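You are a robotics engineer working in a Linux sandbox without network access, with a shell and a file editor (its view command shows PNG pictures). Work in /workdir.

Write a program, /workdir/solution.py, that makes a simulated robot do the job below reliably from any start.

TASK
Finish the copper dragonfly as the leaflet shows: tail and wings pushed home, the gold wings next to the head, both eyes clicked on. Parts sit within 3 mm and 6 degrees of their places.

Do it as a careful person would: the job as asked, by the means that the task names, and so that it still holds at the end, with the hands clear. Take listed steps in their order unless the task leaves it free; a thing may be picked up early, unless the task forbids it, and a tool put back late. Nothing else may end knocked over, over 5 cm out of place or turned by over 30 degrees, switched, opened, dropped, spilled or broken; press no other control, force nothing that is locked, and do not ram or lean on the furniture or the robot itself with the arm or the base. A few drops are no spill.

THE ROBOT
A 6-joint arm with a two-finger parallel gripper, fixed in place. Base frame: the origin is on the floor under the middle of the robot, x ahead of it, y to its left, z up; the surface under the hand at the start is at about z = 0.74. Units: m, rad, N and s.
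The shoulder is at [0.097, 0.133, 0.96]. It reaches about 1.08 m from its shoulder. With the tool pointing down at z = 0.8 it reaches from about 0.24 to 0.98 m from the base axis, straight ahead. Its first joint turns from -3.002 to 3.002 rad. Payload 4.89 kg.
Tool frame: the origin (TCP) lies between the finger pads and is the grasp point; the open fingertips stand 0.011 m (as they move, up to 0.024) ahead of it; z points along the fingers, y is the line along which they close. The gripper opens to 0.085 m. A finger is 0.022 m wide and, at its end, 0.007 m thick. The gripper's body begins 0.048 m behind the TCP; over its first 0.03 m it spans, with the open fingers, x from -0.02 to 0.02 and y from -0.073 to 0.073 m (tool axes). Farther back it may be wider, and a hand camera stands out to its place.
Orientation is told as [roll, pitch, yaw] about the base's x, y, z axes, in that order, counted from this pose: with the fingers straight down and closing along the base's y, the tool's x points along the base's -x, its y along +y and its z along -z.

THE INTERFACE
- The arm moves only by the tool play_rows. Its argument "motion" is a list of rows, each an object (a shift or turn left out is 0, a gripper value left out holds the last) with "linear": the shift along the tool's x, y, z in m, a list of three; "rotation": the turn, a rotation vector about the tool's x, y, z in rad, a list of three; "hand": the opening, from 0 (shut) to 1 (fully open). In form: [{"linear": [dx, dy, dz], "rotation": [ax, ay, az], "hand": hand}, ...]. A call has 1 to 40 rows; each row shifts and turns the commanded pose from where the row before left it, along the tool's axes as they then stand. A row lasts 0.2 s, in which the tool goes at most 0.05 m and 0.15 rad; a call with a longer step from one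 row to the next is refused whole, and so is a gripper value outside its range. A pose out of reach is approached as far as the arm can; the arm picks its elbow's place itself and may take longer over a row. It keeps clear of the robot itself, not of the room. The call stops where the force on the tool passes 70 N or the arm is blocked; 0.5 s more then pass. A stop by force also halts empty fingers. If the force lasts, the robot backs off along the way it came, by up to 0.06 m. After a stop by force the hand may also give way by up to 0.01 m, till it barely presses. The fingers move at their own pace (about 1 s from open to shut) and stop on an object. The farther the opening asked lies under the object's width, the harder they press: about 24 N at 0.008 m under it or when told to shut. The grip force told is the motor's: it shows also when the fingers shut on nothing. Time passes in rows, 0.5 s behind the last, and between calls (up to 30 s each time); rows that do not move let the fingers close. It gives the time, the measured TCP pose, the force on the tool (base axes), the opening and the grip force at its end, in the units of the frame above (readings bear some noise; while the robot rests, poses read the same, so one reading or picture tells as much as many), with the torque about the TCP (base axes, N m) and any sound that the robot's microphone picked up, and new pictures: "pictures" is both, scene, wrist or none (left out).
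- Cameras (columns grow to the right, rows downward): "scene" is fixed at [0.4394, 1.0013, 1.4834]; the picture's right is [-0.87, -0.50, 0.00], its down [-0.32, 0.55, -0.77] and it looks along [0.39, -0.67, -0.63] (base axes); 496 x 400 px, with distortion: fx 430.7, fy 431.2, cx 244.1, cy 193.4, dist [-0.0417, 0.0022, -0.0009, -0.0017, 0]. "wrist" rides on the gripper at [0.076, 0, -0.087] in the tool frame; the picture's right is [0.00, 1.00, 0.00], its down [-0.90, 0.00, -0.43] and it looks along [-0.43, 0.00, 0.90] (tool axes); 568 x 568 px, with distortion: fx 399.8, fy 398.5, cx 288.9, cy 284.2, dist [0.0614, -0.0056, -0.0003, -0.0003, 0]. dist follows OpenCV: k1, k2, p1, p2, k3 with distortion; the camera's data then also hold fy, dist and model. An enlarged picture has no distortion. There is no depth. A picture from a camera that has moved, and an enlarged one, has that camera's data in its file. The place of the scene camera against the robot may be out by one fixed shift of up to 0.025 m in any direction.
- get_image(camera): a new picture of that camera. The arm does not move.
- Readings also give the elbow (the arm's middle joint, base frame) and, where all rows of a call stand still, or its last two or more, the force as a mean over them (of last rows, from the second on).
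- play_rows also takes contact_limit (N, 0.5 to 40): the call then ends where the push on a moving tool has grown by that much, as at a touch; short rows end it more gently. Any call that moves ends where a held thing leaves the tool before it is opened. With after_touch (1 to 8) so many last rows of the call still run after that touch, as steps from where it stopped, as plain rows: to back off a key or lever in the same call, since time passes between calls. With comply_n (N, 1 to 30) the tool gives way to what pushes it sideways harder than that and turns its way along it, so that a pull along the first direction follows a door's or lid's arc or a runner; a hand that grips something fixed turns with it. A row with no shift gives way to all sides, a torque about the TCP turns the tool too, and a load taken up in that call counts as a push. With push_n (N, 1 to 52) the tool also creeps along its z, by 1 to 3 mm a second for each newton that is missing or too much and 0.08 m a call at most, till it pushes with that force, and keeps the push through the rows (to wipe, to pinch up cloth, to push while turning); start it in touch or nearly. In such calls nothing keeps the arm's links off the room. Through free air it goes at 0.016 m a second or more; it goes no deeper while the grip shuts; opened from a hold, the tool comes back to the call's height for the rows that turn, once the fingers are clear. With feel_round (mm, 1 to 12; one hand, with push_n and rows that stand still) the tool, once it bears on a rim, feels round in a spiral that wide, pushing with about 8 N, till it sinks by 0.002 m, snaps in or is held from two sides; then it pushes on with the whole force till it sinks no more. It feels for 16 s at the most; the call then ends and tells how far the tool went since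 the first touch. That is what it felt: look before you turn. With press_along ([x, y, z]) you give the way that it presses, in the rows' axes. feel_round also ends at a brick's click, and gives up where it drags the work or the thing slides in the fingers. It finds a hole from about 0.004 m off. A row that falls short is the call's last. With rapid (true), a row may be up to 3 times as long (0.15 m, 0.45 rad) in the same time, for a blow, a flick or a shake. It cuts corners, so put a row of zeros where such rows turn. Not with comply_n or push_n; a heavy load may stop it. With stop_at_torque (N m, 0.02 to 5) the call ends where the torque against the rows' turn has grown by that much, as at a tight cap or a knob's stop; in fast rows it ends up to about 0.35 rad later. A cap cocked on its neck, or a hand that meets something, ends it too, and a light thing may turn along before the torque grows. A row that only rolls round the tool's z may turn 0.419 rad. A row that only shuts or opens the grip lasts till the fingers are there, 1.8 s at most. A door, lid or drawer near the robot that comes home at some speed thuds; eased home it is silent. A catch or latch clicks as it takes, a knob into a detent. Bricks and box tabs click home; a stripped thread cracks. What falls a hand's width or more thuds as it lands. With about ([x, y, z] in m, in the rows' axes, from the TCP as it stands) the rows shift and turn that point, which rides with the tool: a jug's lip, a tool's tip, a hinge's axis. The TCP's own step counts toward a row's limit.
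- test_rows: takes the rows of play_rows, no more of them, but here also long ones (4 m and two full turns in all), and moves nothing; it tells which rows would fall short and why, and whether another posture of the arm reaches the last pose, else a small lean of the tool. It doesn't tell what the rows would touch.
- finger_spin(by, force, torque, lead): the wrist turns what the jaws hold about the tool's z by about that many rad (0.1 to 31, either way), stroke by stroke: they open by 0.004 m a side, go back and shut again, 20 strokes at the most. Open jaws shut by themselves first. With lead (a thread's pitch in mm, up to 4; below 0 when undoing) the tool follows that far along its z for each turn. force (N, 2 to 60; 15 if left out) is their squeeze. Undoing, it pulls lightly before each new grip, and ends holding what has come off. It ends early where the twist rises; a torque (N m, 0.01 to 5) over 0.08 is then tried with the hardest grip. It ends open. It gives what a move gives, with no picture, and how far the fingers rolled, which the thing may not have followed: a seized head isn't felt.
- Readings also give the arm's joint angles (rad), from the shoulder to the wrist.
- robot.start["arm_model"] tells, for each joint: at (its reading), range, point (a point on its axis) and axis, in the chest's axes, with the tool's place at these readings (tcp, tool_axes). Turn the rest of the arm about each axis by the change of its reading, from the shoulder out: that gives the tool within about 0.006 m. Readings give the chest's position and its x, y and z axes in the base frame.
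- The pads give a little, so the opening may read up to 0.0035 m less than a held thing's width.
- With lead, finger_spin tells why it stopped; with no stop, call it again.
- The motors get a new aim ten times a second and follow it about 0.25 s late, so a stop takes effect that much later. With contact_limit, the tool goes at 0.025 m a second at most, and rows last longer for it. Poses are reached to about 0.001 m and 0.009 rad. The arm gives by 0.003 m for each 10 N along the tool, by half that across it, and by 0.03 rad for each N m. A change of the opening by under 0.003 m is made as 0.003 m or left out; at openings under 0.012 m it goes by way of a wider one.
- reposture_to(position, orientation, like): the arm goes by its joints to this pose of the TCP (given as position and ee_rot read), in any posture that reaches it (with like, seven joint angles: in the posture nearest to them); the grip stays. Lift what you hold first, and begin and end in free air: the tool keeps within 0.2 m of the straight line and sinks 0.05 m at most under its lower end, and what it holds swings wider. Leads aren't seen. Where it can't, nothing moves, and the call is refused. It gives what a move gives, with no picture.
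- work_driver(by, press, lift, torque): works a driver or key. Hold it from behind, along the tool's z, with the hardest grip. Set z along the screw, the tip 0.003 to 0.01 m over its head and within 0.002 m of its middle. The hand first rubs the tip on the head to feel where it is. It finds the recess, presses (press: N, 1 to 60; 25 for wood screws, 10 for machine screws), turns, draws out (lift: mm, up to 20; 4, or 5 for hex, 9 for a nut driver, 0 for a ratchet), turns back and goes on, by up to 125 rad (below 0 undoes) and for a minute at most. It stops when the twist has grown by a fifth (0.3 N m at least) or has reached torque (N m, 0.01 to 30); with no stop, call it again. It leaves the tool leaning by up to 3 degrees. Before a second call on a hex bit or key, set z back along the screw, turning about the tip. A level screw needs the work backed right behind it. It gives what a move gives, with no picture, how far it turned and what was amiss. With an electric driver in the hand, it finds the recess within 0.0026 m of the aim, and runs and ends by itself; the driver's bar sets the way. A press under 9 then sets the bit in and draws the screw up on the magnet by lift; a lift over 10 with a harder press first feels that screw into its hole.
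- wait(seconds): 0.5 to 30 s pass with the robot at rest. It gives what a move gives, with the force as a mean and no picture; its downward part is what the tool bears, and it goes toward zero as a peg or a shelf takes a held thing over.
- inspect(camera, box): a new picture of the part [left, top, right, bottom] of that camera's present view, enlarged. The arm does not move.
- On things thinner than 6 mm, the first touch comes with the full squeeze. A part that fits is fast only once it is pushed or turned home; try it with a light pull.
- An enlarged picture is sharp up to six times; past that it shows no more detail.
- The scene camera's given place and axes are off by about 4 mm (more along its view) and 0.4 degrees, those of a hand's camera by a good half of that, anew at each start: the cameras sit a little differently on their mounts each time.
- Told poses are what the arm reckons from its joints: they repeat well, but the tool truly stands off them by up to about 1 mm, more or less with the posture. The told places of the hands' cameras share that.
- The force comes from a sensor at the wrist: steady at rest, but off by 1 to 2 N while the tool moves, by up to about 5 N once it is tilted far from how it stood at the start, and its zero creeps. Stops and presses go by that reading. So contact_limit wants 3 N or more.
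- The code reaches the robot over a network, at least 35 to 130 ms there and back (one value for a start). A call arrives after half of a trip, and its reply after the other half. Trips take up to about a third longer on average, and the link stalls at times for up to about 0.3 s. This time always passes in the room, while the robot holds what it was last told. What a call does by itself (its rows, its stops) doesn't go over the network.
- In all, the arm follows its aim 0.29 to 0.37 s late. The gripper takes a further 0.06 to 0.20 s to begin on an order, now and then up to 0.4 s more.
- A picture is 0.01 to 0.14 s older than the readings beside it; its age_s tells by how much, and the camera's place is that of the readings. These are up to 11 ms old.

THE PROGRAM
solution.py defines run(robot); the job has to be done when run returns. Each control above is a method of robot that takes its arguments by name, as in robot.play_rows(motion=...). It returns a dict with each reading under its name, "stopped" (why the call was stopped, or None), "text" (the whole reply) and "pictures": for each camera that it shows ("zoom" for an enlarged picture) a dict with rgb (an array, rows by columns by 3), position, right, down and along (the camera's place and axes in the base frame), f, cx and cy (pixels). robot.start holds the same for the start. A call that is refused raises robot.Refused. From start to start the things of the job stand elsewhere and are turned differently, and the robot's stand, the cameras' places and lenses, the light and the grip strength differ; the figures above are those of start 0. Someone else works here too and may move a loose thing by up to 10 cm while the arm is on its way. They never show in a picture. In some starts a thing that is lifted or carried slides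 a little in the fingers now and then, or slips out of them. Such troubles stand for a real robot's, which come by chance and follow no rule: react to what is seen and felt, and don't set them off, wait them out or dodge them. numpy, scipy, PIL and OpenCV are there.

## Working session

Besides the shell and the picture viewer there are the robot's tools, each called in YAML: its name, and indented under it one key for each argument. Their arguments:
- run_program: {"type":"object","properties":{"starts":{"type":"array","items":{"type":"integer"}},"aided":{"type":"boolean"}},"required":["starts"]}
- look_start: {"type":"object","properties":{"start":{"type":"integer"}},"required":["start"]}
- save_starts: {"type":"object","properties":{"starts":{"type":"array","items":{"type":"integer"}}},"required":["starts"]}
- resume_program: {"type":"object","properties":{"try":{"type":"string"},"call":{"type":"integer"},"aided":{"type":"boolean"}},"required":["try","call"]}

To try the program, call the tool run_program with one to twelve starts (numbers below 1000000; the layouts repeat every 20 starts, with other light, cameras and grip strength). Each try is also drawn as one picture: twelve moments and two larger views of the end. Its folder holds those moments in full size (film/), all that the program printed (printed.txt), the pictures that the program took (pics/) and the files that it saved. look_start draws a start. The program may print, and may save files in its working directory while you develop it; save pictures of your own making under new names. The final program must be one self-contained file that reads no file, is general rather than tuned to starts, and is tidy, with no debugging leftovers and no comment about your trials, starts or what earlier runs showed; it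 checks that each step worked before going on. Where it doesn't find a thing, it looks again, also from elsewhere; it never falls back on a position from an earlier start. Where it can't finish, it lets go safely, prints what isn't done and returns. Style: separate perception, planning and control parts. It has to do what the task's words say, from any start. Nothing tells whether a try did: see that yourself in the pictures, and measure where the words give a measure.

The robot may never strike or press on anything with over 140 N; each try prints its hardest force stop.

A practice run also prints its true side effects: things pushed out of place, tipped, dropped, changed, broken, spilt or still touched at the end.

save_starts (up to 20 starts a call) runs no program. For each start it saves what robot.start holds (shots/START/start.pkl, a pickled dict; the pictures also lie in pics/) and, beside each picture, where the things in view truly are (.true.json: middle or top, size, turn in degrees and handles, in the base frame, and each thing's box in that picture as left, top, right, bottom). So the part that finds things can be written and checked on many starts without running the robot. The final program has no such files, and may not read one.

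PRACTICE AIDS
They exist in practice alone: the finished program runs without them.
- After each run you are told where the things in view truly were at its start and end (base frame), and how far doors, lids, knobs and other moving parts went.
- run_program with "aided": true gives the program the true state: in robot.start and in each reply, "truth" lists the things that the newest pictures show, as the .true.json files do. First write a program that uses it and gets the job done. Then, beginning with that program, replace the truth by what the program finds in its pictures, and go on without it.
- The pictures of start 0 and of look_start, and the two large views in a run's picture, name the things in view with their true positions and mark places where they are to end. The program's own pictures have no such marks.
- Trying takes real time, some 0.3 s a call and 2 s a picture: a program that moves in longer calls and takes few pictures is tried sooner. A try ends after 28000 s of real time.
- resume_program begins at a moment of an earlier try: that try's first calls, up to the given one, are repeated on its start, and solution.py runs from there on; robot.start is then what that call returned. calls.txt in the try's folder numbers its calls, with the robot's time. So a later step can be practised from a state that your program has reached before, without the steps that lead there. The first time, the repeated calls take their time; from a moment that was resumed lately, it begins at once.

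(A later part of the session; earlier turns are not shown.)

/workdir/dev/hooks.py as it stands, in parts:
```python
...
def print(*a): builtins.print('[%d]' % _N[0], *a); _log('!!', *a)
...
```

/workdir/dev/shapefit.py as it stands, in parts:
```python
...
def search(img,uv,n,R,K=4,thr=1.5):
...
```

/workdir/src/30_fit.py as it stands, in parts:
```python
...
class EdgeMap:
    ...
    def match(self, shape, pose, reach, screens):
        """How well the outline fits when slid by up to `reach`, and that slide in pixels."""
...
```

run_program:
  starts: [2,3,6,13,16,18,19,7]
  aided: true

```text
start 2: the program ran to its end; ended at 1674 s after 638 calls; force stops 0; side effects: none; picture: runs/028_start2/film.png
truly, at the start (base frame, m): dragonfly body middle [0.693, 0.253, 0.817], turned -10.0 degrees; narrow gold wing middle [0.554, 0.491, 0.774], turned 106.0 degrees; narrow gold wing middle [0.666, 0.003, 0.774], turned -72.0 degrees; broad green wing middle [0.638, 0.507, 0.774], turned 106.0 degrees; broad green wing middle [0.745, 0.036, 0.774], turned -72.0 degrees; jointed tail middle [0.826, 0.06, 0.774], turned -72.0 degrees; dragonfly head middle [0.729, 0.363, 0.752], turned 11.0 degrees; bead eye middle [0.487, 0.285, 0.748], turned -7.0 degrees; bead eye middle [0.529, 0.307, 0.748], turned 158.0 degrees
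truly, at the end (base frame, m): dragonfly body middle [0.693, 0.253, 0.817], turned -10.0 degrees; narrow gold wing middle [0.772, 0.212, 0.905], turned -21.0 degrees; narrow gold wing middle [0.606, 0.241, 0.905], turned -179.0 degrees; broad green wing middle [0.623, 0.295, 0.903], turned 155.0 degrees; broad green wing middle [0.773, 0.269, 0.903], turned 5.0 degrees; jointed tail middle [0.709, 0.349, 0.9], turned 80.0 degrees; dragonfly head middle [0.685, 0.207, 0.887], turned -10.0 degrees; bead eye middle [0.699, 0.205, 0.904], turned -86.0 degrees; bead eye middle [0.672, 0.21, 0.904], turned -89.0 degrees; tail board middle [0.743, 0.033, 0.757], turned -72.0 degrees; head board middle [0.635, 0.509, 0.756], turned -74.0 degrees
[69] lay_down TROUBLE heard: thud
[69] Looking again, as the head slipped out of the fingers.
[101] Looking again, as the head is not to be made out in the fingers.
[113] put_aside  heard: thud
[227] Looking again, as the gold wing slipped out of the fingers.
[261] Looking again, as the gold wing is not to be made out in the fingers.
[275] put_aside  heard: thud
[344] lay_down  
[414] Looking again, as the eye slipped out of the fingers.
[485] lay_down TROUBLE heard: snapheard: thud
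[485] Looking again, as the eye slipped out of the fingers.
[529] lay_down TROUBLE heard: snapheard: thud
[529] Looking again, as a move was cut short.
[532] Looking again, as the eye slipped out of the fingers.
[581] lay_down  heard: snapheard: thudheard: thud
[606] lay_down  heard: snapheard: thudheard: thud
[638] The dragonfly is finished.
pictures 196 real 2162 cpu 456

start 3: the program ran to its end; ended at 1274 s after 549 calls; force stops 0; side effects: none; picture: runs/028_start3/film.png
truly, at the start (base frame, m): dragonfly body middle [0.708, 0.15, 0.817], turned 101.0 degrees; narrow gold wing middle [0.536, 0.449, 0.774], turned 78.0 degrees; narrow gold wing middle [0.708, -0.101, 0.774], turned -81.0 degrees; broad green wing middle [0.617, 0.425, 0.774], turned 78.0 degrees; broad green wing middle [0.791, -0.08, 0.774], turned -81.0 degrees; jointed tail middle [0.875, -0.07, 0.774], turned -81.0 degrees; dragonfly head middle [0.693, 0.37, 0.772], turned -102.0 degrees; bead eye middle [0.584, 0.208, 0.748], turned -76.0 degrees; bead eye middle [0.568, 0.137, 0.748], turned 37.0 degrees; tail board middle [0.789, -0.083, 0.757], turned -81.0 degrees
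truly, at the end (base frame, m): dragonfly body middle [0.708, 0.149, 0.817], turned 101.0 degrees; narrow gold wing middle [0.751, 0.072, 0.905], turned -68.0 degrees; narrow gold wing middle [0.718, 0.237, 0.905], turned 90.0 degrees; broad green wing middle [0.694, 0.069, 0.903], turned -94.0 degrees; broad green wing middle [0.664, 0.218, 0.903], turned 116.0 degrees; jointed tail middle [0.612, 0.13, 0.899], turned -169.0 degrees; dragonfly head middle [0.753, 0.159, 0.887], turned 101.0 degrees; bead eye middle [0.756, 0.145, 0.904], turned 62.0 degrees; bead eye middle [0.751, 0.172, 0.904], turned -47.0 degrees; tail board middle [0.789, -0.083, 0.757], turned -81.0 degrees; head board middle [0.615, 0.427, 0.756], turned -102.0 degrees; dragonfly leaflet middle [0.947, 0.516, 0.873], turned -82.0 degrees
[139] Looking again, as the left green wing does not go in.
[152] put_aside  
[184] Looking again, as the green wing slipped out of the fingers.
[218] Looking again, as the fingers did not close on the green wing as they should.
[251] Looking again, as the green wing slipped out of the fingers.
[299] lay_down  heard: thudheard: thud
[363] push_again  
[404] Looking again, as the gold wing is not to be made out in the fingers.
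[406] Looking again, as the gold wing slipped out of the fingers.
[549] The dragonfly is finished.
pictures 166 real 1571 cpu 200

start 6: the program ran to its end; ended at 1169 s after 406 calls; force stops 0; side effects: none; picture: runs/028_start6/film.png
truly, at the start (base frame, m): dragonfly body middle [0.843, 0.141, 0.817], turned -3.0 degrees; narrow gold wing middle [0.608, 0.349, 0.774], turned 82.0 degrees; narrow gold wing middle [0.68, -0.079, 0.774], turned -102.0 degrees; broad green wing middle [0.691, 0.33, 0.774], turned 82.0 degrees; broad green wing middle [0.765, -0.089, 0.774], turned -102.0 degrees; jointed tail middle [0.848, -0.109, 0.774], turned -102.0 degrees; dragonfly head middle [0.796, 0.294, 0.772], turned 131.0 degrees; bead eye middle [0.685, 0.154, 0.748], turned 113.0 degrees; bead eye middle [0.608, 0.139, 0.748], turned 16.0 degrees; head board middle [0.689, 0.333, 0.756], turned -98.0 degrees
truly, at the end (base frame, m): dragonfly body middle [0.843, 0.141, 0.817], turned -3.0 degrees; narrow gold wing middle [0.713, -0.282, 0.744], turned 0.0 degrees; narrow gold wing middle [0.685, -0.066, 0.774], turned -102.0 degrees; broad green wing middle [0.921, 0.167, 0.903], turned 12.0 degrees; broad green wing middle [0.769, 0.176, 0.903], turned 161.0 degrees; jointed tail middle [0.849, 0.239, 0.899], turned 87.0 degrees; dragonfly head middle [0.772, 0.362, 0.772], turned 136.0 degrees; bead eye middle [0.685, 0.154, 0.748], turned 113.0 degrees; bead eye middle [0.608, 0.139, 0.748], turned 16.0 degrees; tail board middle [0.762, -0.091, 0.757], turned -102.0 degrees
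[65] Looking again, as the head is not where it was.
[187] Looking again, as the gold wing slipped out of the fingers.
[228] lay_down TROUBLE heard: thud
[228] Looking again, as there is no table under the gold wing.
[245] Looking again, as the left gold wing can't be fitted as it sits in the fingers.
[252] put_aside TROUBLE heard: thud
[252] Looking again, as there is no table under the gold wing.
[269] Looking again, as the left gold wing can't be fitted as it sits in the fingers.
[276] put_aside TROUBLE heard: thud
[276] Looking again, as there is no table under the gold wing.
[293] Looking again, as the left gold wing can't be fitted as it sits in the fingers.
[300] put_aside TROUBLE heard: thud
[300] Looking again, as there is no table under the gold wing.
[317] Looking again, as the left gold wing can't be fitted as it sits in the fingers.
[324] put_aside TROUBLE heard: thud
[324] Looking again, as there is no table under the gold wing.
[341] Looking again, as the left gold wing can't be fitted as it sits in the fingers.
[348] put_aside TROUBLE heard: thud
[348] Looking again, as there is no table under the gold wing.
[365] Looking again, as the left gold wing can't be fitted as it sits in the fingers.
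[372] put_aside TROUBLE heard: thud
[372] Looking again, as there is no table under the gold wing.
[389] Looking again, as the left gold wing can't be fitted as it sits in the fingers.
[396] put_aside TROUBLE heard: thud
[396] Looking again, as there is no table under the gold wing.
[402] put_aside TROUBLE heard: thud
[406] Not done: left gold wing, right gold wing, head, left eye, right eye.
pictures 134 real 1402 cpu 132

start 13: the program ran to its end; ended at 1790 s after 756 calls; force stops 0; side effects: df tail was dropped, not set down; df fore0 was dropped, not set down; df hind1 was dropped, not set down; picture: runs/028_start13/film.png
truly, at the start (base frame, m): dragonfly body middle [0.6, 0.14, 0.817], turned -86.0 degrees; narrow gold wing middle [0.476, 0.375, 0.774], turned 83.0 degrees; narrow gold wing middle [0.68, -0.129, 0.774], turned -74.0 degrees; broad green wing middle [0.56, 0.358, 0.774], turned 83.0 degrees; broad green wing middle [0.759, -0.098, 0.774], turned -74.0 degrees; jointed tail middle [0.842, -0.078, 0.774], turned -74.0 degrees; dragonfly head middle [0.649, 0.272, 0.772], turned -84.0 degrees; bead eye middle [0.501, 0.228, 0.748], turned 110.0 degrees; bead eye middle [0.567, -0.03, 0.748], turned 123.0 degrees; tail board middle [0.758, -0.102, 0.757], turned -74.0 degrees
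truly, at the end (base frame, m): dragonfly body middle [0.6, 0.14, 0.817], turned -86.0 degrees; narrow gold wing middle [0.578, 0.054, 0.905], turned -97.0 degrees; narrow gold wing middle [0.568, 0.222, 0.905], turned 105.0 degrees; broad green wing middle [0.635, 0.066, 0.903], turned -71.0 degrees; broad green wing middle [0.624, 0.218, 0.903], turned 79.0 degrees; jointed tail middle [0.698, 0.147, 0.899], turned 4.0 degrees; dragonfly head middle [0.554, 0.137, 0.887], turned 94.0 degrees; bead eye middle [0.555, 0.124, 0.904], turned 167.0 degrees; bead eye middle [0.553, 0.151, 0.904], turned 167.0 degrees; head board middle [0.557, 0.36, 0.756], turned -97.0 degrees; tail board middle [0.758, -0.102, 0.757], turned -74.0 degrees
[75] lay_down TROUBLE heard: thud
[75] Looking again, as the head slipped out of the fingers.
[106] Looking again, as the fingers did not close on the head as they should.
[151] lay_down  heard: thud
[167] Looking again, as the tail slipped out of the fingers.
[201] Looking again, as the tail slipped out of the fingers.
[248] lay_down  heard: thudheard: thud
[261] Looking again, as the tail slipped out of the fingers.
[293] Looking again, as the tail slipped out of the fingers.
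[323] Looking again, as a move was cut short.
[342] Looking again, as the tail can't be fitted as it sits in the fingers.
[354] put_aside  heard: thudheard: thudheard: thud
[427] Looking again, as the green wing is not where it was.
[463] lay_down TROUBLE 
[463] Looking again, as the green wing has turned in the fingers.
[466] put_aside TROUBLE heard: thud
[466] Looking again, as the green wing slipped out of the fingers.
[499] Looking again, as the fingers did not close on the green wing as they should.
[562] Looking again, as the gold wing slipped out of the fingers.
[611] lay_down  heard: thud
[756] The dragonfly is finished.
pictures 240 real 2120 cpu 313

start 16: the program ran to its end; ended at 1630 s after 667 calls; force stops 0; side effects: df tail was dropped, not set down; picture: runs/028_start16/film.png
truly, at the start (base frame, m): dragonfly body middle [0.633, 0.311, 0.817], turned 87.0 degrees; narrow gold wing middle [0.589, 0.517, 0.774], turned 106.0 degrees; narrow gold wing middle [0.57, -0.057, 0.774], turned -94.0 degrees; broad green wing middle [0.673, 0.533, 0.774], turned 106.0 degrees; broad green wing middle [0.655, -0.056, 0.774], turned -94.0 degrees; jointed tail middle [0.739, -0.065, 0.774], turned -94.0 degrees; dragonfly head middle [0.787, 0.353, 0.754], turned 38.0 degrees; bead eye middle [0.488, 0.227, 0.748], turned 16.0 degrees; bead eye middle [0.624, 0.106, 0.748], turned 15.0 degrees; tail board middle [0.652, -0.059, 0.757], turned -94.0 degrees
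truly, at the end (base frame, m): dragonfly body middle [0.63, 0.316, 0.817], turned 89.0 degrees; narrow gold wing middle [0.659, 0.4, 0.905], turned 78.0 degrees; narrow gold wing middle [0.655, 0.232, 0.905], turned -80.0 degrees; broad green wing middle [0.602, 0.393, 0.903], turned 104.0 degrees; broad green wing middle [0.599, 0.241, 0.903], turned -106.0 degrees; jointed tail middle [0.532, 0.318, 0.899], turned 179.0 degrees; dragonfly head middle [0.677, 0.315, 0.887], turned 89.0 degrees; bead eye middle [0.676, 0.302, 0.904], turned 142.0 degrees; bead eye middle [0.677, 0.329, 0.904], turned -142.0 degrees; head board middle [0.67, 0.535, 0.756], turned -74.0 degrees; dragonfly leaflet middle [0.979, 0.542, 0.873], turned -78.0 degrees; tail board middle [0.652, -0.059, 0.757], turned -94.0 degrees
[73] Looking again, as the tail slipped out of the fingers.
[107] Looking again, as the tail slipped out of the fingers.
[142] Looking again, as the tail slipped out of the fingers.
[190] lay_down  heard: thud
[205] Looking again, as the tail slipped out of the fingers.
[250] lay_down  heard: thudheard: thud
[263] Looking again, as the tail slipped out of the fingers.
[295] Looking again, as a move was cut short.
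[297] Looking again, as the tail slipped out of the fingers.
[298] Looking again, as a move was cut short.
[336] Looking again, as the tail slipped out of the fingers.
[383] lay_down  heard: thudheard: thudheard: thudheard: thud
[399] Looking again, as the tail slipped out of the fingers.
[667] The dragonfly is finished.
pictures 208 real 2009 cpu 358

start 18: the program ran to its end; ended at 1753 s after 699 calls; force stops 0; side effects: none; picture: runs/028_start18/film.png
truly, at the start (base frame, m): dragonfly body middle [0.96, 0.085, 0.817], turned -142.0 degrees; narrow gold wing middle [0.725, 0.447, 0.774], turned 65.0 degrees; narrow gold wing middle [0.774, -0.137, 0.774], turned -102.0 degrees; broad green wing middle [0.799, 0.405, 0.774], turned 65.0 degrees; broad green wing middle [0.859, -0.147, 0.774], turned -102.0 degrees; jointed tail middle [0.942, -0.166, 0.774], turned -102.0 degrees; dragonfly head middle [0.791, 0.301, 0.754], turned -18.0 degrees; bead eye middle [0.808, 0.117, 0.748], turned 36.0 degrees; bead eye middle [0.726, 0.082, 0.748], turned 30.0 degrees
truly, at the end (base frame, m): dragonfly body middle [0.96, 0.085, 0.817], turned -142.0 degrees; narrow gold wing middle [1.01, 0.158, 0.905], turned 49.0 degrees; narrow gold wing middle [0.877, 0.055, 0.905], turned -153.0 degrees; broad green wing middle [1.038, 0.109, 0.903], turned 23.0 degrees; broad green wing middle [0.918, 0.015, 0.903], turned -127.0 degrees; jointed tail middle [1.02, 0.008, 0.899], turned -52.0 degrees; dragonfly head middle [0.932, 0.122, 0.887], turned 38.0 degrees; bead eye middle [0.942, 0.13, 0.904], turned 101.0 degrees; bead eye middle [0.921, 0.113, 0.904], turned 30.0 degrees; tail board middle [0.856, -0.149, 0.757], turned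 -102.0 degrees; head board middle [0.798, 0.415, 0.756], turned -117.0 degrees; dragonfly leaflet middle [1.113, 0.488, 0.873], turned -74.0 degrees
[208] Looking again, as the head slipped out of the fingers.
[243] Looking again, as the fingers did not close on the head as they should.
[289] lay_down  
[305] Looking again, as the head slipped out of the fingers.
[344] Looking again, as the fingers did not close on the head as they should.
[382] Looking again, as the head slipped out of the fingers.
[429] lay_down  heard: thudheard: thud
[455] lay_down  heard: thudheard: thud
[471] Looking again, as the head slipped out of the fingers.
[518] lay_down  heard: thudheard: thudheard: thud
[588] lay_down TROUBLE heard: snapheard: thud
[588] Looking again, as the eye slipped out of the fingers.
[637] lay_down  heard: snapheard: thud
[643] Looking again, as the eye is not where it was.
[699] The dragonfly is finished.
pictures 218 real 2154 cpu 392

start 19: the program ran to its end; ended at 1634 s after 694 calls; force stops 0; side effects: df hind1 was dropped, not set down; df hind0 was dropped, not set down; picture: runs/028_start19/film.png
truly, at the start (base frame, m): dragonfly body middle [0.954, 0.17, 0.817], turned 14.0 degrees; narrow gold wing middle [0.658, 0.481, 0.774], turned 60.0 degrees; narrow gold wing middle [0.705, -0.07, 0.774], turned -101.0 degrees; broad green wing middle [0.728, 0.432, 0.774], turned 60.0 degrees; broad green wing middle [0.789, -0.08, 0.774], turned -101.0 degrees; jointed tail middle [0.872, -0.099, 0.774], turned -101.0 degrees; dragonfly head middle [0.923, 0.326, 0.754], turned 95.0 degrees; bead eye middle [0.655, 0.213, 0.748], turned 31.0 degrees; bead eye middle [0.613, 0.238, 0.748], turned -111.0 degrees
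truly, at the end (base frame, m): dragonfly body middle [0.954, 0.17, 0.817], turned 14.0 degrees; narrow gold wing middle [1.042, 0.164, 0.905], turned 3.0 degrees; narrow gold wing middle [0.878, 0.125, 0.905], turned -155.0 degrees; broad green wing middle [0.873, 0.182, 0.903], turned 179.0 degrees; broad green wing middle [1.021, 0.217, 0.903], turned 29.0 degrees; jointed tail middle [0.931, 0.266, 0.899], turned 103.0 degrees; dragonfly head middle [0.965, 0.126, 0.887], turned -166.0 degrees; bead eye middle [0.951, 0.123, 0.904], turned 87.0 degrees; bead eye middle [0.978, 0.129, 0.904], turned -123.0 degrees; tail board middle [0.786, -0.081, 0.757], turned -101.0 degrees
[85] lay_down  
[130] Looking again, as the green wing slipped out of the fingers.
[166] Looking again, as the green wing slipped out of the fingers.
[235] Looking again, as the green wing slipped out of the fingers.
[281] lay_down  heard: thud
[307] lay_down  heard: thud
[323] Looking again, as the green wing slipped out of the fingers.
[371] lay_down  heard: thudheard: thud
[396] lay_down  heard: thudheard: thud
[412] Looking again, as the green wing slipped out of the fingers.
[458] lay_down  heard: thudheard: thudheard: thud
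[583] Looking again, as the eye slipped out of the fingers.
[632] lay_down  
[694] The dragonfly is finished.
pictures 208 real 1892 cpu 237

start 7: the program ran to its end; ended at 1910 s after 791 calls; force stops 0; side effects: none; picture: runs/028_start7/film.png
truly, at the start (base frame, m): dragonfly body middle [0.878, 0.198, 0.817], turned -157.0 degrees; narrow gold wing middle [0.686, 0.455, 0.774], turned 95.0 degrees; narrow gold wing middle [0.729, -0.013, 0.774], turned -98.0 degrees; broad green wing middle [0.771, 0.456, 0.774], turned 95.0 degrees; broad green wing middle [0.814, -0.017, 0.774], turned -98.0 degrees; jointed tail middle [0.898, -0.032, 0.774], turned -98.0 degrees; dragonfly head middle [0.906, 0.366, 0.754], turned 81.0 degrees; bead eye middle [0.605, 0.209, 0.748], turned -135.0 degrees; bead eye middle [0.726, 0.141, 0.748], turned -99.0 degrees
truly, at the end (base frame, m): dragonfly body middle [0.878, 0.198, 0.817], turned -157.0 degrees; narrow gold wing middle [0.945, 0.256, 0.905], turned 34.0 degrees; narrow gold wing middle [0.79, 0.19, 0.905], turned -168.0 degrees; broad green wing middle [0.96, 0.201, 0.903], turned 8.0 degrees; broad green wing middle [0.82, 0.141, 0.903], turned -142.0 degrees; jointed tail middle [0.918, 0.109, 0.899], turned -66.0 degrees; dragonfly head middle [0.86, 0.24, 0.887], turned 24.0 degrees; bead eye middle [0.872, 0.246, 0.904], turned -164.0 degrees; bead eye middle [0.848, 0.235, 0.904], turned 135.0 degrees; head board middle [0.767, 0.461, 0.756], turned -83.0 degrees; tail board middle [0.811, -0.019, 0.757], turned -98.0 degrees; dragonfly leaflet middle [1.059, 0.589, 0.873], turned -93.0 degrees
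[67] Looking again, as the tail slipped out of the fingers.
[242] Looking again, as the head slipped out of the fingers.
[278] Looking again, as the fingers did not close on the head as they should.
[298] Looking again, as the head is not where it was.
[335] lay_down TROUBLE heard: thudheard: thud
[335] Looking again, as the head slipped out of the fingers.
[368] Looking again, as the fingers did not close on the head as they should.
[399] Looking again, as the fingers did not close on the head as they should.
[431] Looking again, as the head is not to be made out in the fingers.
[434] put_aside TROUBLE heard: thudheard: thud
[434] Looking again, as the head slipped out of the fingers.
[471] Looking again, as the head slipped out of the fingers.
[507] lay_down TROUBLE heard: thudheard: thudheard: thudheard: thud
[507] Looking again, as the head slipped out of the fingers.
[545] Looking again, as the head slipped out of the fingers.
[590] lay_down  heard: thudheard: thudheard: thudheard: thud
[596] Looking again, as the head is not where it was.
[663] Looking again, as the eye slipped out of the fingers.
[701] Looking again, as the eye slipped out of the fingers.
[791] The dragonfly is finished.
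pictures 264 real 2314 cpu 434
```

```bash
cd /workdir && cat > dev/picks.py <<'E'
import glob,re,sys
for f in sorted(glob.glob(f'/workdir/runs/{sys.argv[1]}_start*/log.txt')):
    cur=None;out=[]
    for l in open(f):
        m=re.match(r'\[(\d+)\] TAKE (.*?) (\d+) cost \S+ (\w*) skew \[(.*?)\] w (\d+)',l)
        if m:
            sk=[round(float(x)) for x in m[5].split()]; cur=[m[1],m[2],m[3],m[4][:4],sk,'w'+m[6]]
            if any(sk): out.append(cur)
        elif cur and 'held' in l and len(cur)<8:
            m=re.search(r'held \w+ s=(\S+) .* x\d+ \[(.*?)\] \[(.*?)\] gap (\S+)',l); cur.append('s%s %s g%s'%(m[1],[round(float(x)) for x in m[3].split()],m[4]))
        elif cur and 'DROP' in l: cur.append('DROP'); cur=None
        elif cur and '!! Look' in l: cur.append(l.split('as the')[-1].strip()[-40:]); cur=None
        elif cur and ('PUSH' in l or 'lay_down  ' in l): cur.append('ok'); cur=None
    print(f.split('/')[3])
    for c in out: print('  ',*c)
E
python dev/picks.py 028; sed -n '/^\[187\]/,/^\[253\]/p' runs/028_start6/log.txt | grep -v "body\|fitted\|survey" | cut -c1-170
```

```text
[187] !! Looking again, as the gold wing slipped out of the fingers.
[207] find_part gold wing True s=0.96 n=[236] x7 [684.5 -79.  770. ] [685.3 -66.3 774.5] z [0.0, 0.02, 1.0]
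[209] TAKE gold wing 25 cost 30.0 stopover skew [0. 0. 0.] w 12
[211]   part gold wing  s=0.94 n=[327] x1 [ 0.1 -0.2 -0.1] [-0.1 -0.1  0. ]
[215]   part gold wing  s=0.81 n=[401] x1 [-0.7  0.1 -0.3] [ 1.9 -0.2 -0. ]
[217]     miss [ 0.6  0.2 -2. ] [ 0.  -0.1  0.2]
[223]   held True s=0.84 n=[415] x1 [-0.  -0.   0.4] [-0.   0.2  0.1] gap 11.9
[226]   held True s=0.82 n=[410] x1 [-0.   0.2  0.1] [0.2 0.  0. ] gap 11.9
[228] !! lay_down TROUBLE heard: thud
[228] !! Looking again, as there is no table under the gold wing.
[247]     miss [ 0.3 -1.2 -2. ] [ 0.1  0.2 -0.1]
[252] !! put_aside TROUBLE heard: thud
[252] !! Looking again, as there is no table under the gold wing.
[258]     miss [-2.1 -0.4  2. ] [-0.   0.   0.3]
[262]     miss [-1.1 -0.4 -2.3] [-0.1 -0.2 -0.2]
[276] !! put_aside TROUBLE heard: thud
[276] !! Looking again, as there is no table under the gold wing.
[278]     miss [ 1.7  1.2 -0.6] [-0.   0.1  0.2]
[282]     miss [-0.3 -0.2  3.9] [ 0.4 -0.2  0.1]
[295]     miss [ 0.2 -0.7 -2. ] [ 0.2  0.5 -0. ]
[300] !! put_aside TROUBLE heard: thud
[300] !! Looking again, as there is no table under the gold wing.
[306]     miss [0.1 0.3 2.4] [ 0.3 -0.4  0.1]
[310]     miss [-0.   0.4  0.4] [ 0.4  0.5 -0. ]
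[310]     miss [-0.   0.4  0.4] [ 0.4  0.5 -0. ]
[319]     miss [ 1.4 -0.5 -2.1] [ 0.2  0.2 -0.2]
[324] !! put_aside TROUBLE heard: thud
[324] !! Looking again, as there is no table under the gold wing.
[328]     miss [-2.2  0.2 -0.1] [ 0.  -0.2  0.5]
[330]     miss [ 0.1 -0.3 -0.7] [-0.3  0.5 -0.1]
[330]     miss [ 0.1 -0.3 -0.7] [-0.3  0.5 -0.1]
[334]     miss [ 0.1 -0.3  1.1] [ 0.2  0.6 -0.1]
[334]     miss [ 0.1 -0.3  1.1] [ 0.2  0.6 -0.1]
[338]     miss [ 0.4 -0.2  2.3] [-0.   0.6 -0.2]
[348] !! put_aside TROUBLE heard: thud
[348] !! Looking again, as there is no table under the gold wing.
[358]     miss [ 0.4  0.1 -0.4] [ 0.5 -0.3  0.2]
[358]     miss [ 0.4  0.1 -0.4] [ 0.5 -0.3  0.2]
[372] !! put_aside TROUBLE heard: thud
[372] !! Looking again, as there is no table under the gold wing.
[382]     miss [ 0.3 -0.  -0.8] [ 0.5 -0.4  0.2]
[382]     miss [ 0.3 -0.  -0.8] [ 0.5 -0.4  0.2]
[391]     miss [ 1.6  0.1 -1.7] [-0. -0.  0.]
[396] !! put_aside TROUBLE heard: thud
[396] !! Looking again, as there is no table under the gold wing.
[402] !! put_aside TROUBLE heard: thud
[403]     stop: stopped in row 29: the force on the tool changed b 
[406] !! Not done: left gold wing, right gold wing, head, left eye, right eye.Traceback (most recent call last):
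  File "/workdir/dev/picks.py", line 10, in <module>
    m=re.search(r'held \w+ s=(\S+) .* x\d+ \[(.*?)\] \[(.*?)\] gap (\S+)',l); cur.append('s%s %s g%s'%(m[1],[round(float(x)) for x in m[3].split()],m[4]))
                                                                                                       ~^^^
TypeError: 'NoneType' object is not subscriptable
```

```bash
cd /workdir && sed -i "s/elif cur and 'held' in l and/elif cur and 'held' in l and 's=' in l and/" dev/picks.py && python dev/picks.py 028; sed -n 226,229p runs/028_start6/calls.txt | cut -c1-400; sed -n 251,253p runs/028_start6/calls.txt | cut -c1-400
```

```text
028_start13
   95 head 97 stop [17, 0, -38] w23 y should.
   187 tail 61 stop [-39, 17, 35] w12 tail slipped out of the fingers.
   488 green wing 22  [-28, 3, -39] w12 y should.
028_start16
   164 tail 68 stop [-19, 8, 40] w12 s0.91 [0, -8, -1] g11.3 s0.87 [0, 0, 0] g11.3 ok
   224 tail 33 stop [16, -1, 8] w8 s0.90 [0, -1, -1] g7.4 s0.92 [0, 4, 0] g7.4 ok
   283 tail 30 stop [24, 1, -42] w8  Looking again, as a move was cut short.
   358 tail 45 stop [36, -10, 40] w16 s0.92 [0, 11, -1] g14.8 s0.88 [0, 0, 0] g14.8 ok
   431 tail 15  [13, -8, 33] w15 s0.88 [-1, -9, 1] g14.4 s0.92 [0, 0, 0] g14.4 ok
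028_start18
   230 head 85 stop [-11, 0, 41] w22 y should.
   331 head 44 stop [7, 2, 27] w49 y should.
028_start19
   152 green wing 16  [10, 0, -6] w12 s0.67 [10, 0, 2] g12.4 DROP
   188 green wing 19  [13, 0, -13] w12 s0.96 [0, -3, 0] g12.0 s0.96 [0, 0, 0] g12.0 ok
   345 green wing 32 stop [12, -1, -14] w9 s0.83 [9, -1, -1] g12.4 s0.88 [0, 1, 0] g12.4 ok
028_start2
   88 head 44 stop [-15, 0, -10] w49 s0.46 [0, 0, 0] g47.3 ad is not to be made out in the fingers.
   249 gold wing 50 stop [-9, 2, -26] w31 s0.34 [0, 0, 0] g32.0 ng is not to be made out in the fingers.
   511 eye 24 stop [-9, 1, 41] w17 s0.70 [-2, 12, -8] g18.4 s0.75 [0, 0, 0] g18.0  Looking again, as a move was cut short.
028_start3
   206 green wing 45 stop [-13, -1, -40] w42 y should.
028_start6
028_start7
   267 head 54 stop [10, 0, -26] w49 y should.
   296 head 51 stop [-6, 0, -13] w49 head is not where it was.
   357 head 40 stop [0, 0, 44] w49 y should.
   386 head 39 stop [0, -4, 42] w49 y should.
   417 head 100 stop [1, 1, -14] w10 s0.48 [0, 0, 0] g8.4 ad is not to be made out in the fingers.
   493 head 55 stop [-4, 0, -14] w49 s0.50 [1, 8, 6] g49.2 head slipped out of the fingers.
   725 eye 6  [18, 0, 21] w17 s0.85 [0, 0, 0] g16.7 s0.79 [0, 0, 0] g16.7 ok
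226 527.3 s inspect
227 529.1 s play_rows
228 537.7 s play_rows
229 549.4 s play_rows
251 611.4 s play_rows
252 618.7 s play_rows
253 630.5 s play_rows
```

```bash
cd /workdir && f(){ sed -n "/^\[$2\]/,/^\[$3\]/p" runs/028_start$1/log.txt | grep -v "survey\|fitted" | cut -c1-170; echo; }; f 16 283 298; grep -n "^\[3[12][0-9]\]" runs/028_start13/log.txt | cut -c1-170; echo; f 2 511 532; f 13 451 467;  grep  "^\[1[0-3][0-9]\]" runs/028_start3/log.txt | cut -c1-170
```

```text
[283] find_part tail True s=0.95 n=[147] x7 [702.2 295.3 770.1] [703.9 296.5 746. ] z [-0.03, -0.02, 1.0]
[283] TAKE tail 30 cost 30.0 stopover skew [ 24.3   1.3 -41.5] w 8
[285]   part tail  s=0.85 n=[330] x1 [ 0.3 -0.2  0. ] [0.  0.  0.1]
[289]   part tail  s=0.86 n=[228] x1 [ 0.5 -0.1  0.2] [-0.   0.   0.2]
[295]     stop: stopped in row 2: the force on the tool changed by 
[295] !! Looking again, as a move was cut short.
[296]     stop: stopped in row 2: the force on the tool changed by 
[297] !! Looking again, as the tail slipped out of the fingers.
[298]     stop: stopped in row 1: the held thing left the tool; th 

85:[313] find_part tail True s=0.93 n=[220] x7 [674.4 116.6 770.2] [642.9 108.  791.2] z [-0.02, -0.09, 1.0]
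86:[313] TAKE tail 68 cost 30.0 stopover skew [0. 0. 0.] w 12
87:[315]   part tail  s=0.88 n=[263] x1 [ 0.6 -0.2 -0. ] [ 0.  -0.   0.1]
88:[319]   part tail  s=0.92 n=[256] x1 [0.2 0.3 0.2] [ 0.   0.4 -0. ]
89:[323]     stop: stopped in row 5: the force on the tool changed by 
90:[323] !! Looking again, as a move was cut short.

[511]   body None s=0.90 n=[294] x1 [ 0.7  0.3 -0.1] [ 0.  -0.  -0.3]
[511] TAKE eye 24 cost 30.0 stopover skew [-8.6  0.6 41.1] w 17
[513]   part eye  s=0.74 n=[127] x1 [0.  0.1 0.1] [ 0.2  0.1 -0.2]
[517]   part eye  s=0.65 n=[189] x1 [-0.2 -0.4  0.5] [ 1.8 -0.3  2. ]
[520]     miss [-0.6  1.9  0.4] [-0.3 -0.3 -0.1]
[524]     miss [-0.6  2.   0.1] [-0.3 -0.1 -0.1]
[525]   held True s=0.70 n=[113] x227 [-2.6 -1.6 -0.8] [-1.6 12.5 -8.3] gap 18.4
[528]   held True s=0.75 n=[110] x1 [-0.1 -0.2 -0. ] [-0.1  0.  -0. ] gap 18.0
[529]     stop: stopped in row 5: the force on the tool changed by 
[529] !! lay_down TROUBLE heard: snapheard: thud
[529] !! Looking again, as a move was cut short.
[530] DROP at [ 661.4 -174.4 1184.7]
[531]     stop:  ['heard: thud']

[451]   part green wing  s=0.96 n=[322] x1 [0.2 0.1 0.1] [ 0.2  0.1 -0. ]
[455]   part green wing  s=0.94 n=[189] x1 [-0.   0.1  0. ] [-0.1 -0.  -0. ]
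[463]   held True s=0.85 n=[30] x76 [0.  0.1 0.1] [0.  0.2 0.1] gap 8.8
[463] !! lay_down TROUBLE 
[463] !! Looking again, as the green wing has turned in the fingers.
[464] DROP at [ 734.5  -24.8 1010.9]
[465]     stop:  ['heard: thud']
[466] !! put_aside TROUBLE heard: thud
[466] !! Looking again, as the green wing slipped out of the fingers.
[475]     miss [ 0.1 -1.5 -1.4] [-0.1 -0.1 -0. ]
[482] find_body True s=0.94 n=[388] x4 [590.  140.  880.2] 0.7402331998248859
[486] find_part green wing True s=0.92 n=[189, 144] x9 [711.5 -29.5 770.2] [720.1 -12.  756.6] z [0.21, 0.14, 0.97]
[488]   body None s=0.93 n=[367] x1 [-0.2 -0.   0. ] [0. 0. 0.]
[488] TAKE green wing 22 cost 13.9  skew [-28.5   3.  -38.6] w 12
[490]   part green wing  s=0.89 n=[247] x1 [-0.2  0.2 -0.1] [ 0.2 -0.1 -0.1]
[494]   part green wing  s=0.76 n=[306] x1 [-0.2  0.2 -0.1] [-0.3 -0.1 -0. ]
[495]     miss [-1.5  0.6  1.3] [ 0.4 -0.2  0. ]
[499] !! Looking again, as the fingers did not close on the green wing as they should.
[502]     miss [-1.5  1.3 -1.5] [0.2 0.3 0.1]
[515] find_body True s=0.92 n=[404] x4 [595.  140.  880.2] 0.7402331998248859
[517]   body None s=0.92 n=[371] x1 [ 0.1 -0.1  0. ] [ 0. -0.  0.]
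[517] TAKE green wing 17 cost 4.2  skew [0. 0. 0.] w 12
[519]   part green wing  s=0.89 n=[246] x1 [-0.5 -0.8  0.1] [0.6 0.1 2. ]
[523]   part green wing  s=0.91 n=[192] x1 [-0.8 -0.6 -0.1] [ 0.3 -0.1  1.9]
[529]   held True s=0.95 n=[464] x1 [-0.1  0.3 -0.6] [ 0.1  0.3 -0.4] gap 12.0
[532]   body None s=0.97 n=[458] x1 [-0.1  0.1  0. ] [-0. -0.  0.]
[533]   held True s=0.96 n=[467] x1 [ 0.2 -0.6  0.6] [0.1 0.  0.2] gap 12.0
[537]   held True s=0.97 n=[400] x1 [0.  0.4 0.1] [ 0.   0.1 -0. ] gap 12.0
[537]   body None nofit [0. 0. 0.] [0. 0. 0.]
[542] PUSH right green wing True [0.6 0.1 0.1] F [ 1.1  0.9 -0.2]  36.8 stopped in row 27
[546]   body None s=0.93 n=[362] x1 [ 0.  -0.1  0. ] [ 0.  0. -0.]
[546] TAKE gold wing 0 cost 0.7  skew [0. 0. 0.] w 12
[548]   part gold wing  s=0.94 n=[353] x1 [-0.  0. -0.] [-0.3 -0.1  0.1]
[552]   part gold wing  s=0.84 n=[291] x1 [0.3 0.  0.2] [ 0.   0.2 -0.1]
[560]   held True s=0.91 n=[286] x1 [0.1 0.  0.6] [-0.1  0.6 -0.1] gap 12.0
[560] DROP at [496.2 305.6 980.6]
[561]     stop:  ['heard: thud']
[562] !! Looking again, as the gold wing slipped out of the fingers.
[578] find_body True s=0.92 n=[392] x4 [595.  140.  880.2] 0.7402331998248859
[582] find_part gold wing True s=0.95 n=[211, 233] x7 [537.7 297.2 770.2] [534.2 284.3 762.9] z [0.27, -0.07, 0.96]
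[584]   body None s=0.92 n=[366] x1 [-0.2  0.2  0. ] [0. 0. 0.]
[584] TAKE gold wing 44 cost 30.0 stopover skew [0. 0. 0.] w 31
[586]   part gold wing  s=0.97 n=[294] x1 [ 0.3  0.4 -0.2] [ 0.3 -0.2 -0.2]
[590]   part gold wing  s=0.89 n=[190] x1 [ 0.4  0.4 -0.1] [-0.  -0.1 -0.1]
[591]     miss [-1.1  0.6  1.8] [-0.2  0.1 -0.2]
[598]   held True s=0.97 n=[394] x1 [ 0.1 -0.3 -0.7] [-0.2 -0.2  0.3] gap 30.4
[602]   held True s=0.94 n=[397] x1 [-0.4  0.1  1.1] [-0.2  0.4  0.1] gap 30.4
[604]     stop: stopped in row 12: the force on the tool changed b 
[611] find_part gold wing True s=0.95 n=[216, 235] x7 [ 600.  -305.   744.2] [ 600.  -304.9  743.4] z [-0.03, -0.01, 1.0]
[611] !! lay_down  heard: thud
[611] TAKE gold wing 2 cost 2.2  skew [0. 0. 0.] w 12
[613]   part gold wing  s=0.99 n=[315] x1 [ 0.1  0.2 -0.3] [-0.2 -0.3 -0. ]
[617]   part gold wing  s=0.91 n=[255] x1 [-0.1 -0.3 -0.1] [-0.  -0.1  0. ]
[623]   held True s=0.94 n=[172] x1 [ 0.   0.2 -0. ] [ 0.   0.1 -0.2] gap 12.0
[626]   body None s=0.89 n=[391] x1 [-0.  -0.4 -0. ] [ 0.  0. -0.]
[627]   held True s=0.95 n=[172] x1 [ 0.  -0.3 -0.1] [ 0.1 -0.3  0.1] gap 12.0
[631]   held True s=0.87 n=[115] x1 [0.1 0.3 0.3] [0.  0.4 0. ] gap 12.0
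[631]   body None s=0.86 n=[317] x1 [-0.4  0.  -0. ] [-0. -0. -0.]
[635] PUSH left gold wing True [ 0.  -0.3  0.7] F [1.5 1.3 0.3]  36.4 stopped in row 28
[639]   body None s=0.92 n=[357] x1 [0.5 0.2 0. ] [ 0. -0.  0.]
[639] TAKE gold wing 14 cost 2.9  skew [0. 0. 0.] w 12
[641]   part gold wing  s=0.96 n=[281] x1 [-0.   0.1  0. ] [-0.2 -0.1  0. ]
[645]   part gold wing  s=0.89 n=[316] x1 [0.5 0.1 0.5] [ 0.   0.4 -0. ]
[650]   held True s=0.89 n=[322] x1 [ 0.1  0.1 -0.8] [ 0.1 -0.7 -0.3] gap 12.0
[652]   body None s=0.94 n=[381] x1 [-0.1  0.6 -0. ] [-0.  -0.  -0.1]
[653]   held True s=0.86 n=[312] x1 [ 0.  -0.1  0.1] [-0.1  0.1  0. ] gap 12.0
[657]   held True s=0.89 n=[214] x1 [0.1 0.1 0.3] [0.1 0.1 0. ] gap 12.0
[657]   body None s=0.97 n=[296] x1 [ 0.5 -0.5 -0. ] [-0.  0. -0.]
[662] PUSH right gold wing True [ 0.1 -0.4 -0.2] F [0.5 0.4 0.1]  36.5 stopped in row 30
[666]   body None s=0.93 n=[350] x1 [-0.3 -0.1  0. ] [ 0.  -0.   0.1]
[666] TAKE head 21 cost 0.2  skew [0. 0. 0.] w 49
[668]   part head  s=0.93 n=[346] x1 [0.  0.  0.1] [-0.3 -0.3  0.1]
[672]   part head  s=0.95 n=[335] x1 [-0.2  0.3  0.1] [ 0.2 -0.1 -0.1]
[680]   held True s=0.98 n=[289] x1 [ 0.5 -0.   0.1] [-0.1 -0.4  0.2] gap 49.1
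[682]   body None s=0.97 n=[451] x1 [-0.1  0.1  0. ] [ 0. -0. -0.]
[683]   held True s=0.95 n=[293] x1 [-0.3  0.   0.3] [ 0.1 -0.1 -0. ] gap 49.1
[687]   held True s=0.94 n=[289] x1 [ 0.1  0.  -0.1] [ 0.1 -0.1 -0.1] gap 49.1
[687]   body None s=0.98 n=[302] x1 [ 0.3  0.  -0. ] [ 0. -0.  0.]
[690] PUSH head True [-0.   0.1  0.1] F [0.3 0.2 1.3]  36.3 stopped in row 21
[694]   body None s=0.94 n=[307] x1 [-0.2 -0.3  0. ] [-0.  -0.  -0.1]
[694] TAKE eye 3 cost 0.5  skew [0. 0. 0.] w 17
[696]   part eye  s=0.82 n=[83] x1 [ 0.1 -0.3 -0. ] [-0.1 -0.  -0.2]
[700]   part eye  s=0.94 n=[131] x1 [ 0.5  0.5 -0.1] [ 0.  -0.   0.7]
[708]   held True s=0.96 n=[67] x1 [ 0.   0.2 -0.1] [-0.   0.1 -0. ] gap 16.4
[710]   body None s=0.96 n=[356] x1 [-0.2  0.8 -0. ] [ 0. -0.  0.]
[711]   held True s=0.91 n=[69] x1 [-0.  -0.  -0.4] [ 0.   0.1 -0. ] gap 16.4
[715]   held True s=0.91 n=[46] x1 [ 0.  -0.4  0.1] [-0. -0.  0.] gap 16.4
[715]   body None s=0.94 n=[219] x1 [ 0.2 -0.2 -0. ] [0. 0. 0.]
[719]     stop: stopped in row 15: the force on the tool changed b 
[720]     stop: stopped in row 10: the force on the tool changed b ['heard: snap']
[720] PUSH left eye True [ 0.1  0.5 -1. ] F [-2.  -0.1  2.6] heard: snap 36.9 stopped in row 10
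[724]   body None s=0.94 n=[292] x1 [ 0.1 -0.3  0. ] [ 0.  -0.  -0.1]
[724] TAKE eye 4 cost 1.9  skew [0. 0. 0.] w 17
[726]   part eye  s=0.92 n=[83] x1 [ 0.   0.1 -0. ] [0.  0.  0.1]
[730]   part eye  s=0.86 n=[132] x1 [-0.   0.1  0. ] [-0.1 -0.2  0.3]
[736]   held True s=0.97 n=[75] x1 [ 0.   0.  -0.1] [ 0.   0.  -0.1] gap 16.8
[738]   body None s=0.95 n=[373] x1 [-0.2  0.2 -0. ] [ 0. -0. -0.]
[739]   held True s=0.89 n=[73] x1 [ 0.  -0.1  0.5] [-0.   0.1  0. ] gap 16.8
[743]   held True s=1.00 n=[37] x1 [ 0.   0.  -0.3] [-0.  0. -0.] gap 16.8
[743]   body None s=0.98 n=[389] x1 [-0.   0.2 -0. ] [ 0. -0.  0.]
[748]     stop: stopped in row 13: the force on the tool changed b 
[749]     stop: stopped in row 9: the force on the tool changed by ['heard: snap']
[749] PUSH right eye True [-0.4  0.2 -0.1] F [0.8 0.4 1.1] heard: snap 36.6 stopped in row 9:
[753]   body None s=0.97 n=[284] x1 [ 0.1 -0.6  0. ] [ 0. -0.  0.]
[755]   body None s=0.95 n=[273] x1 [ 0.3 -0.1 -0. ] [-0. -0. -0.]
[756] !! The dragonfly is finished.

[102]   held True s=0.83 n=[199] x6 [-0.7 -0.2  0.6] [ 1.1  5.1 -0.1] gap 12.0
[102]   body None s=0.98 n=[332] x1 [-0.4 -0.5  0. ] [-0.  -0.  -0.1]
[103]     miss [ 0.1 -0.9 -2. ] [ 0.2 -0.1  0.1]
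[106]   held True s=0.78 n=[281] x76 [-0.7  0.3  0. ] [0.4 0.2 0. ] gap 12.0
[106] PUSH left green wing False [11.5  1.  -0.1] F [0.4 0.4 1. ]  31.5 stopped in row 17
[109]   held True s=0.79 n=[191] x1 [ 0.1 -0.4  0.4] [-0.   0.2 -0.1] gap 12.0
[109]   body None s=0.98 n=[363] x1 [-0.   0.2  0. ] [-0. -0. -0.]
[114]   held True s=0.78 n=[285] x5 [-0.4  0.3  0. ] [0.1 0.3 0.4] gap 12.0
[114] PUSH left green wing False [10.9  0.   1.1] F [2.6 0.3 0.2]  32.0 stopped in row 16
[117]   held True s=0.78 n=[184] x1 [ 0.1 -0.1  0.4] [0.2 0.1 0.5] gap 12.0
[117]   body None s=0.99 n=[352] x1 [0.2 0.1 0. ] [-0. -0.  0.]
[123]   held True s=0.85 n=[229] x1 [-1.2 -0.2  0. ] [-0.   0.2 -0.4] gap 12.0
[123] PUSH left green wing False [-4.4 -0.2 -1.7] F [ 1.3 -0.1  0.5]  32.0 stopped in row 31
[126]   held True s=0.78 n=[201] x1 [ 0.1 -0.3  0.4] [-0.1  0.  -0.5] gap 12.0
[126]   body None s=0.97 n=[341] x1 [ 0.  -0.4 -0. ] [-0. -0.  0.]
[129]   held True s=0.78 n=[245] x76 [-0.2 -0.1  0. ] [0.1 0.1 0. ] gap 12.0
[129] PUSH left green wing False [-4.   1.6 -1.5] F [ 1.1  0.5 -0.6]  31.5 stopped in row 33
[132]   held True s=0.83 n=[192] x1 [0.  0.5 0.1] [-0.   0.2 -0.1] gap 12.0
[132]   body None s=0.98 n=[358] x1 [-0.3  0.   0. ] [-0. -0. -0.]
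[138]   held True s=0.80 n=[221] x1 [-0.6  0.7 -0.1] [-0.1 -0.1  0.3] gap 12.0
[138] PUSH left green wing False [-4.8 -0.9 -1.2] F [ 0.4 -0.1 -3.1]  31.6 stopped in row 33
[139] !! Looking again, as the left green wing does not go in.
```

```bash
cd /workdir && grep  "^\[\(8[0-9]\|9[0-9]\|10[0-1]\)\]" runs/028_start3/log.txt | cut -c1-140; ls runs/028_start3 | grep -E "^o(09|1[0-3])" | tr '\n' ' '; python - <<'E'
import cv2,glob,numpy as np
fs=sorted(glob.glob('/workdir/runs/028_start3/o09*th.jpg')+glob.glob('/workdir/runs/028_start3/o10[2-6]_th.jpg')+glob.glob('/workdir/runs/028_start3/o12[36]_th.jpg'))[-6:]
ims=[cv2.putText(cv2.imread(f),f[-11:-4],(5,25),0,.8,(255,0,255),2) for f in fs]
cv2.imwrite('/workdir/pics/a.png',np.vstack([np.hstack(ims[:3]),np.hstack(ims[3:6])]))
E
```

```text
[81]   body None s=0.89 n=[370] x1 [ 0.   0.5 -0. ] [-0.   0.   0.1]
[81]   fitted tail True s=0.98 n=[62] x1 [ 0.7 -0.1 -0. ] [-0.   0.9 -0.7]
[81] TAKE green wing 0 cost 1.1  skew [0. 0. 0.] w 12
[83]   part green wing  s=0.93 n=[280] x1 [-0.2 -0.1 -0.1] [ 0.2 -0.   0. ]
[87]   part green wing  s=0.94 n=[216] x1 [-1.   0.2 -0.1] [0.2 0.1 0.1]
[94]   held True s=0.52 n=[273] x77 [ 1.6  0.4 -3. ] [-1.1 14.2 -0.1] gap 12.0
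[97]   body None s=0.91 n=[463] x1 [-0.2  0.5  0. ] [ 0. -0. -0.]
[98]   held True s=0.81 n=[308] x5 [-1.3 -0.4 -4.3] [0.8 0.7 0.1] gap 12.0
o094_th.jpg o097_tb.jpg o098_th.jpg o102_tb.jpg o102_th.jpg o106_th.jpg o109_tb.jpg o109_th.jpg o114_th.jpg o117_tb.jpg o117_th.jpg o123_th.jpg o126_tb.jpg o126_th.jpg o129_th.jpg o132_tb.jpg o132_th.jpg o138_th.jpg 
```

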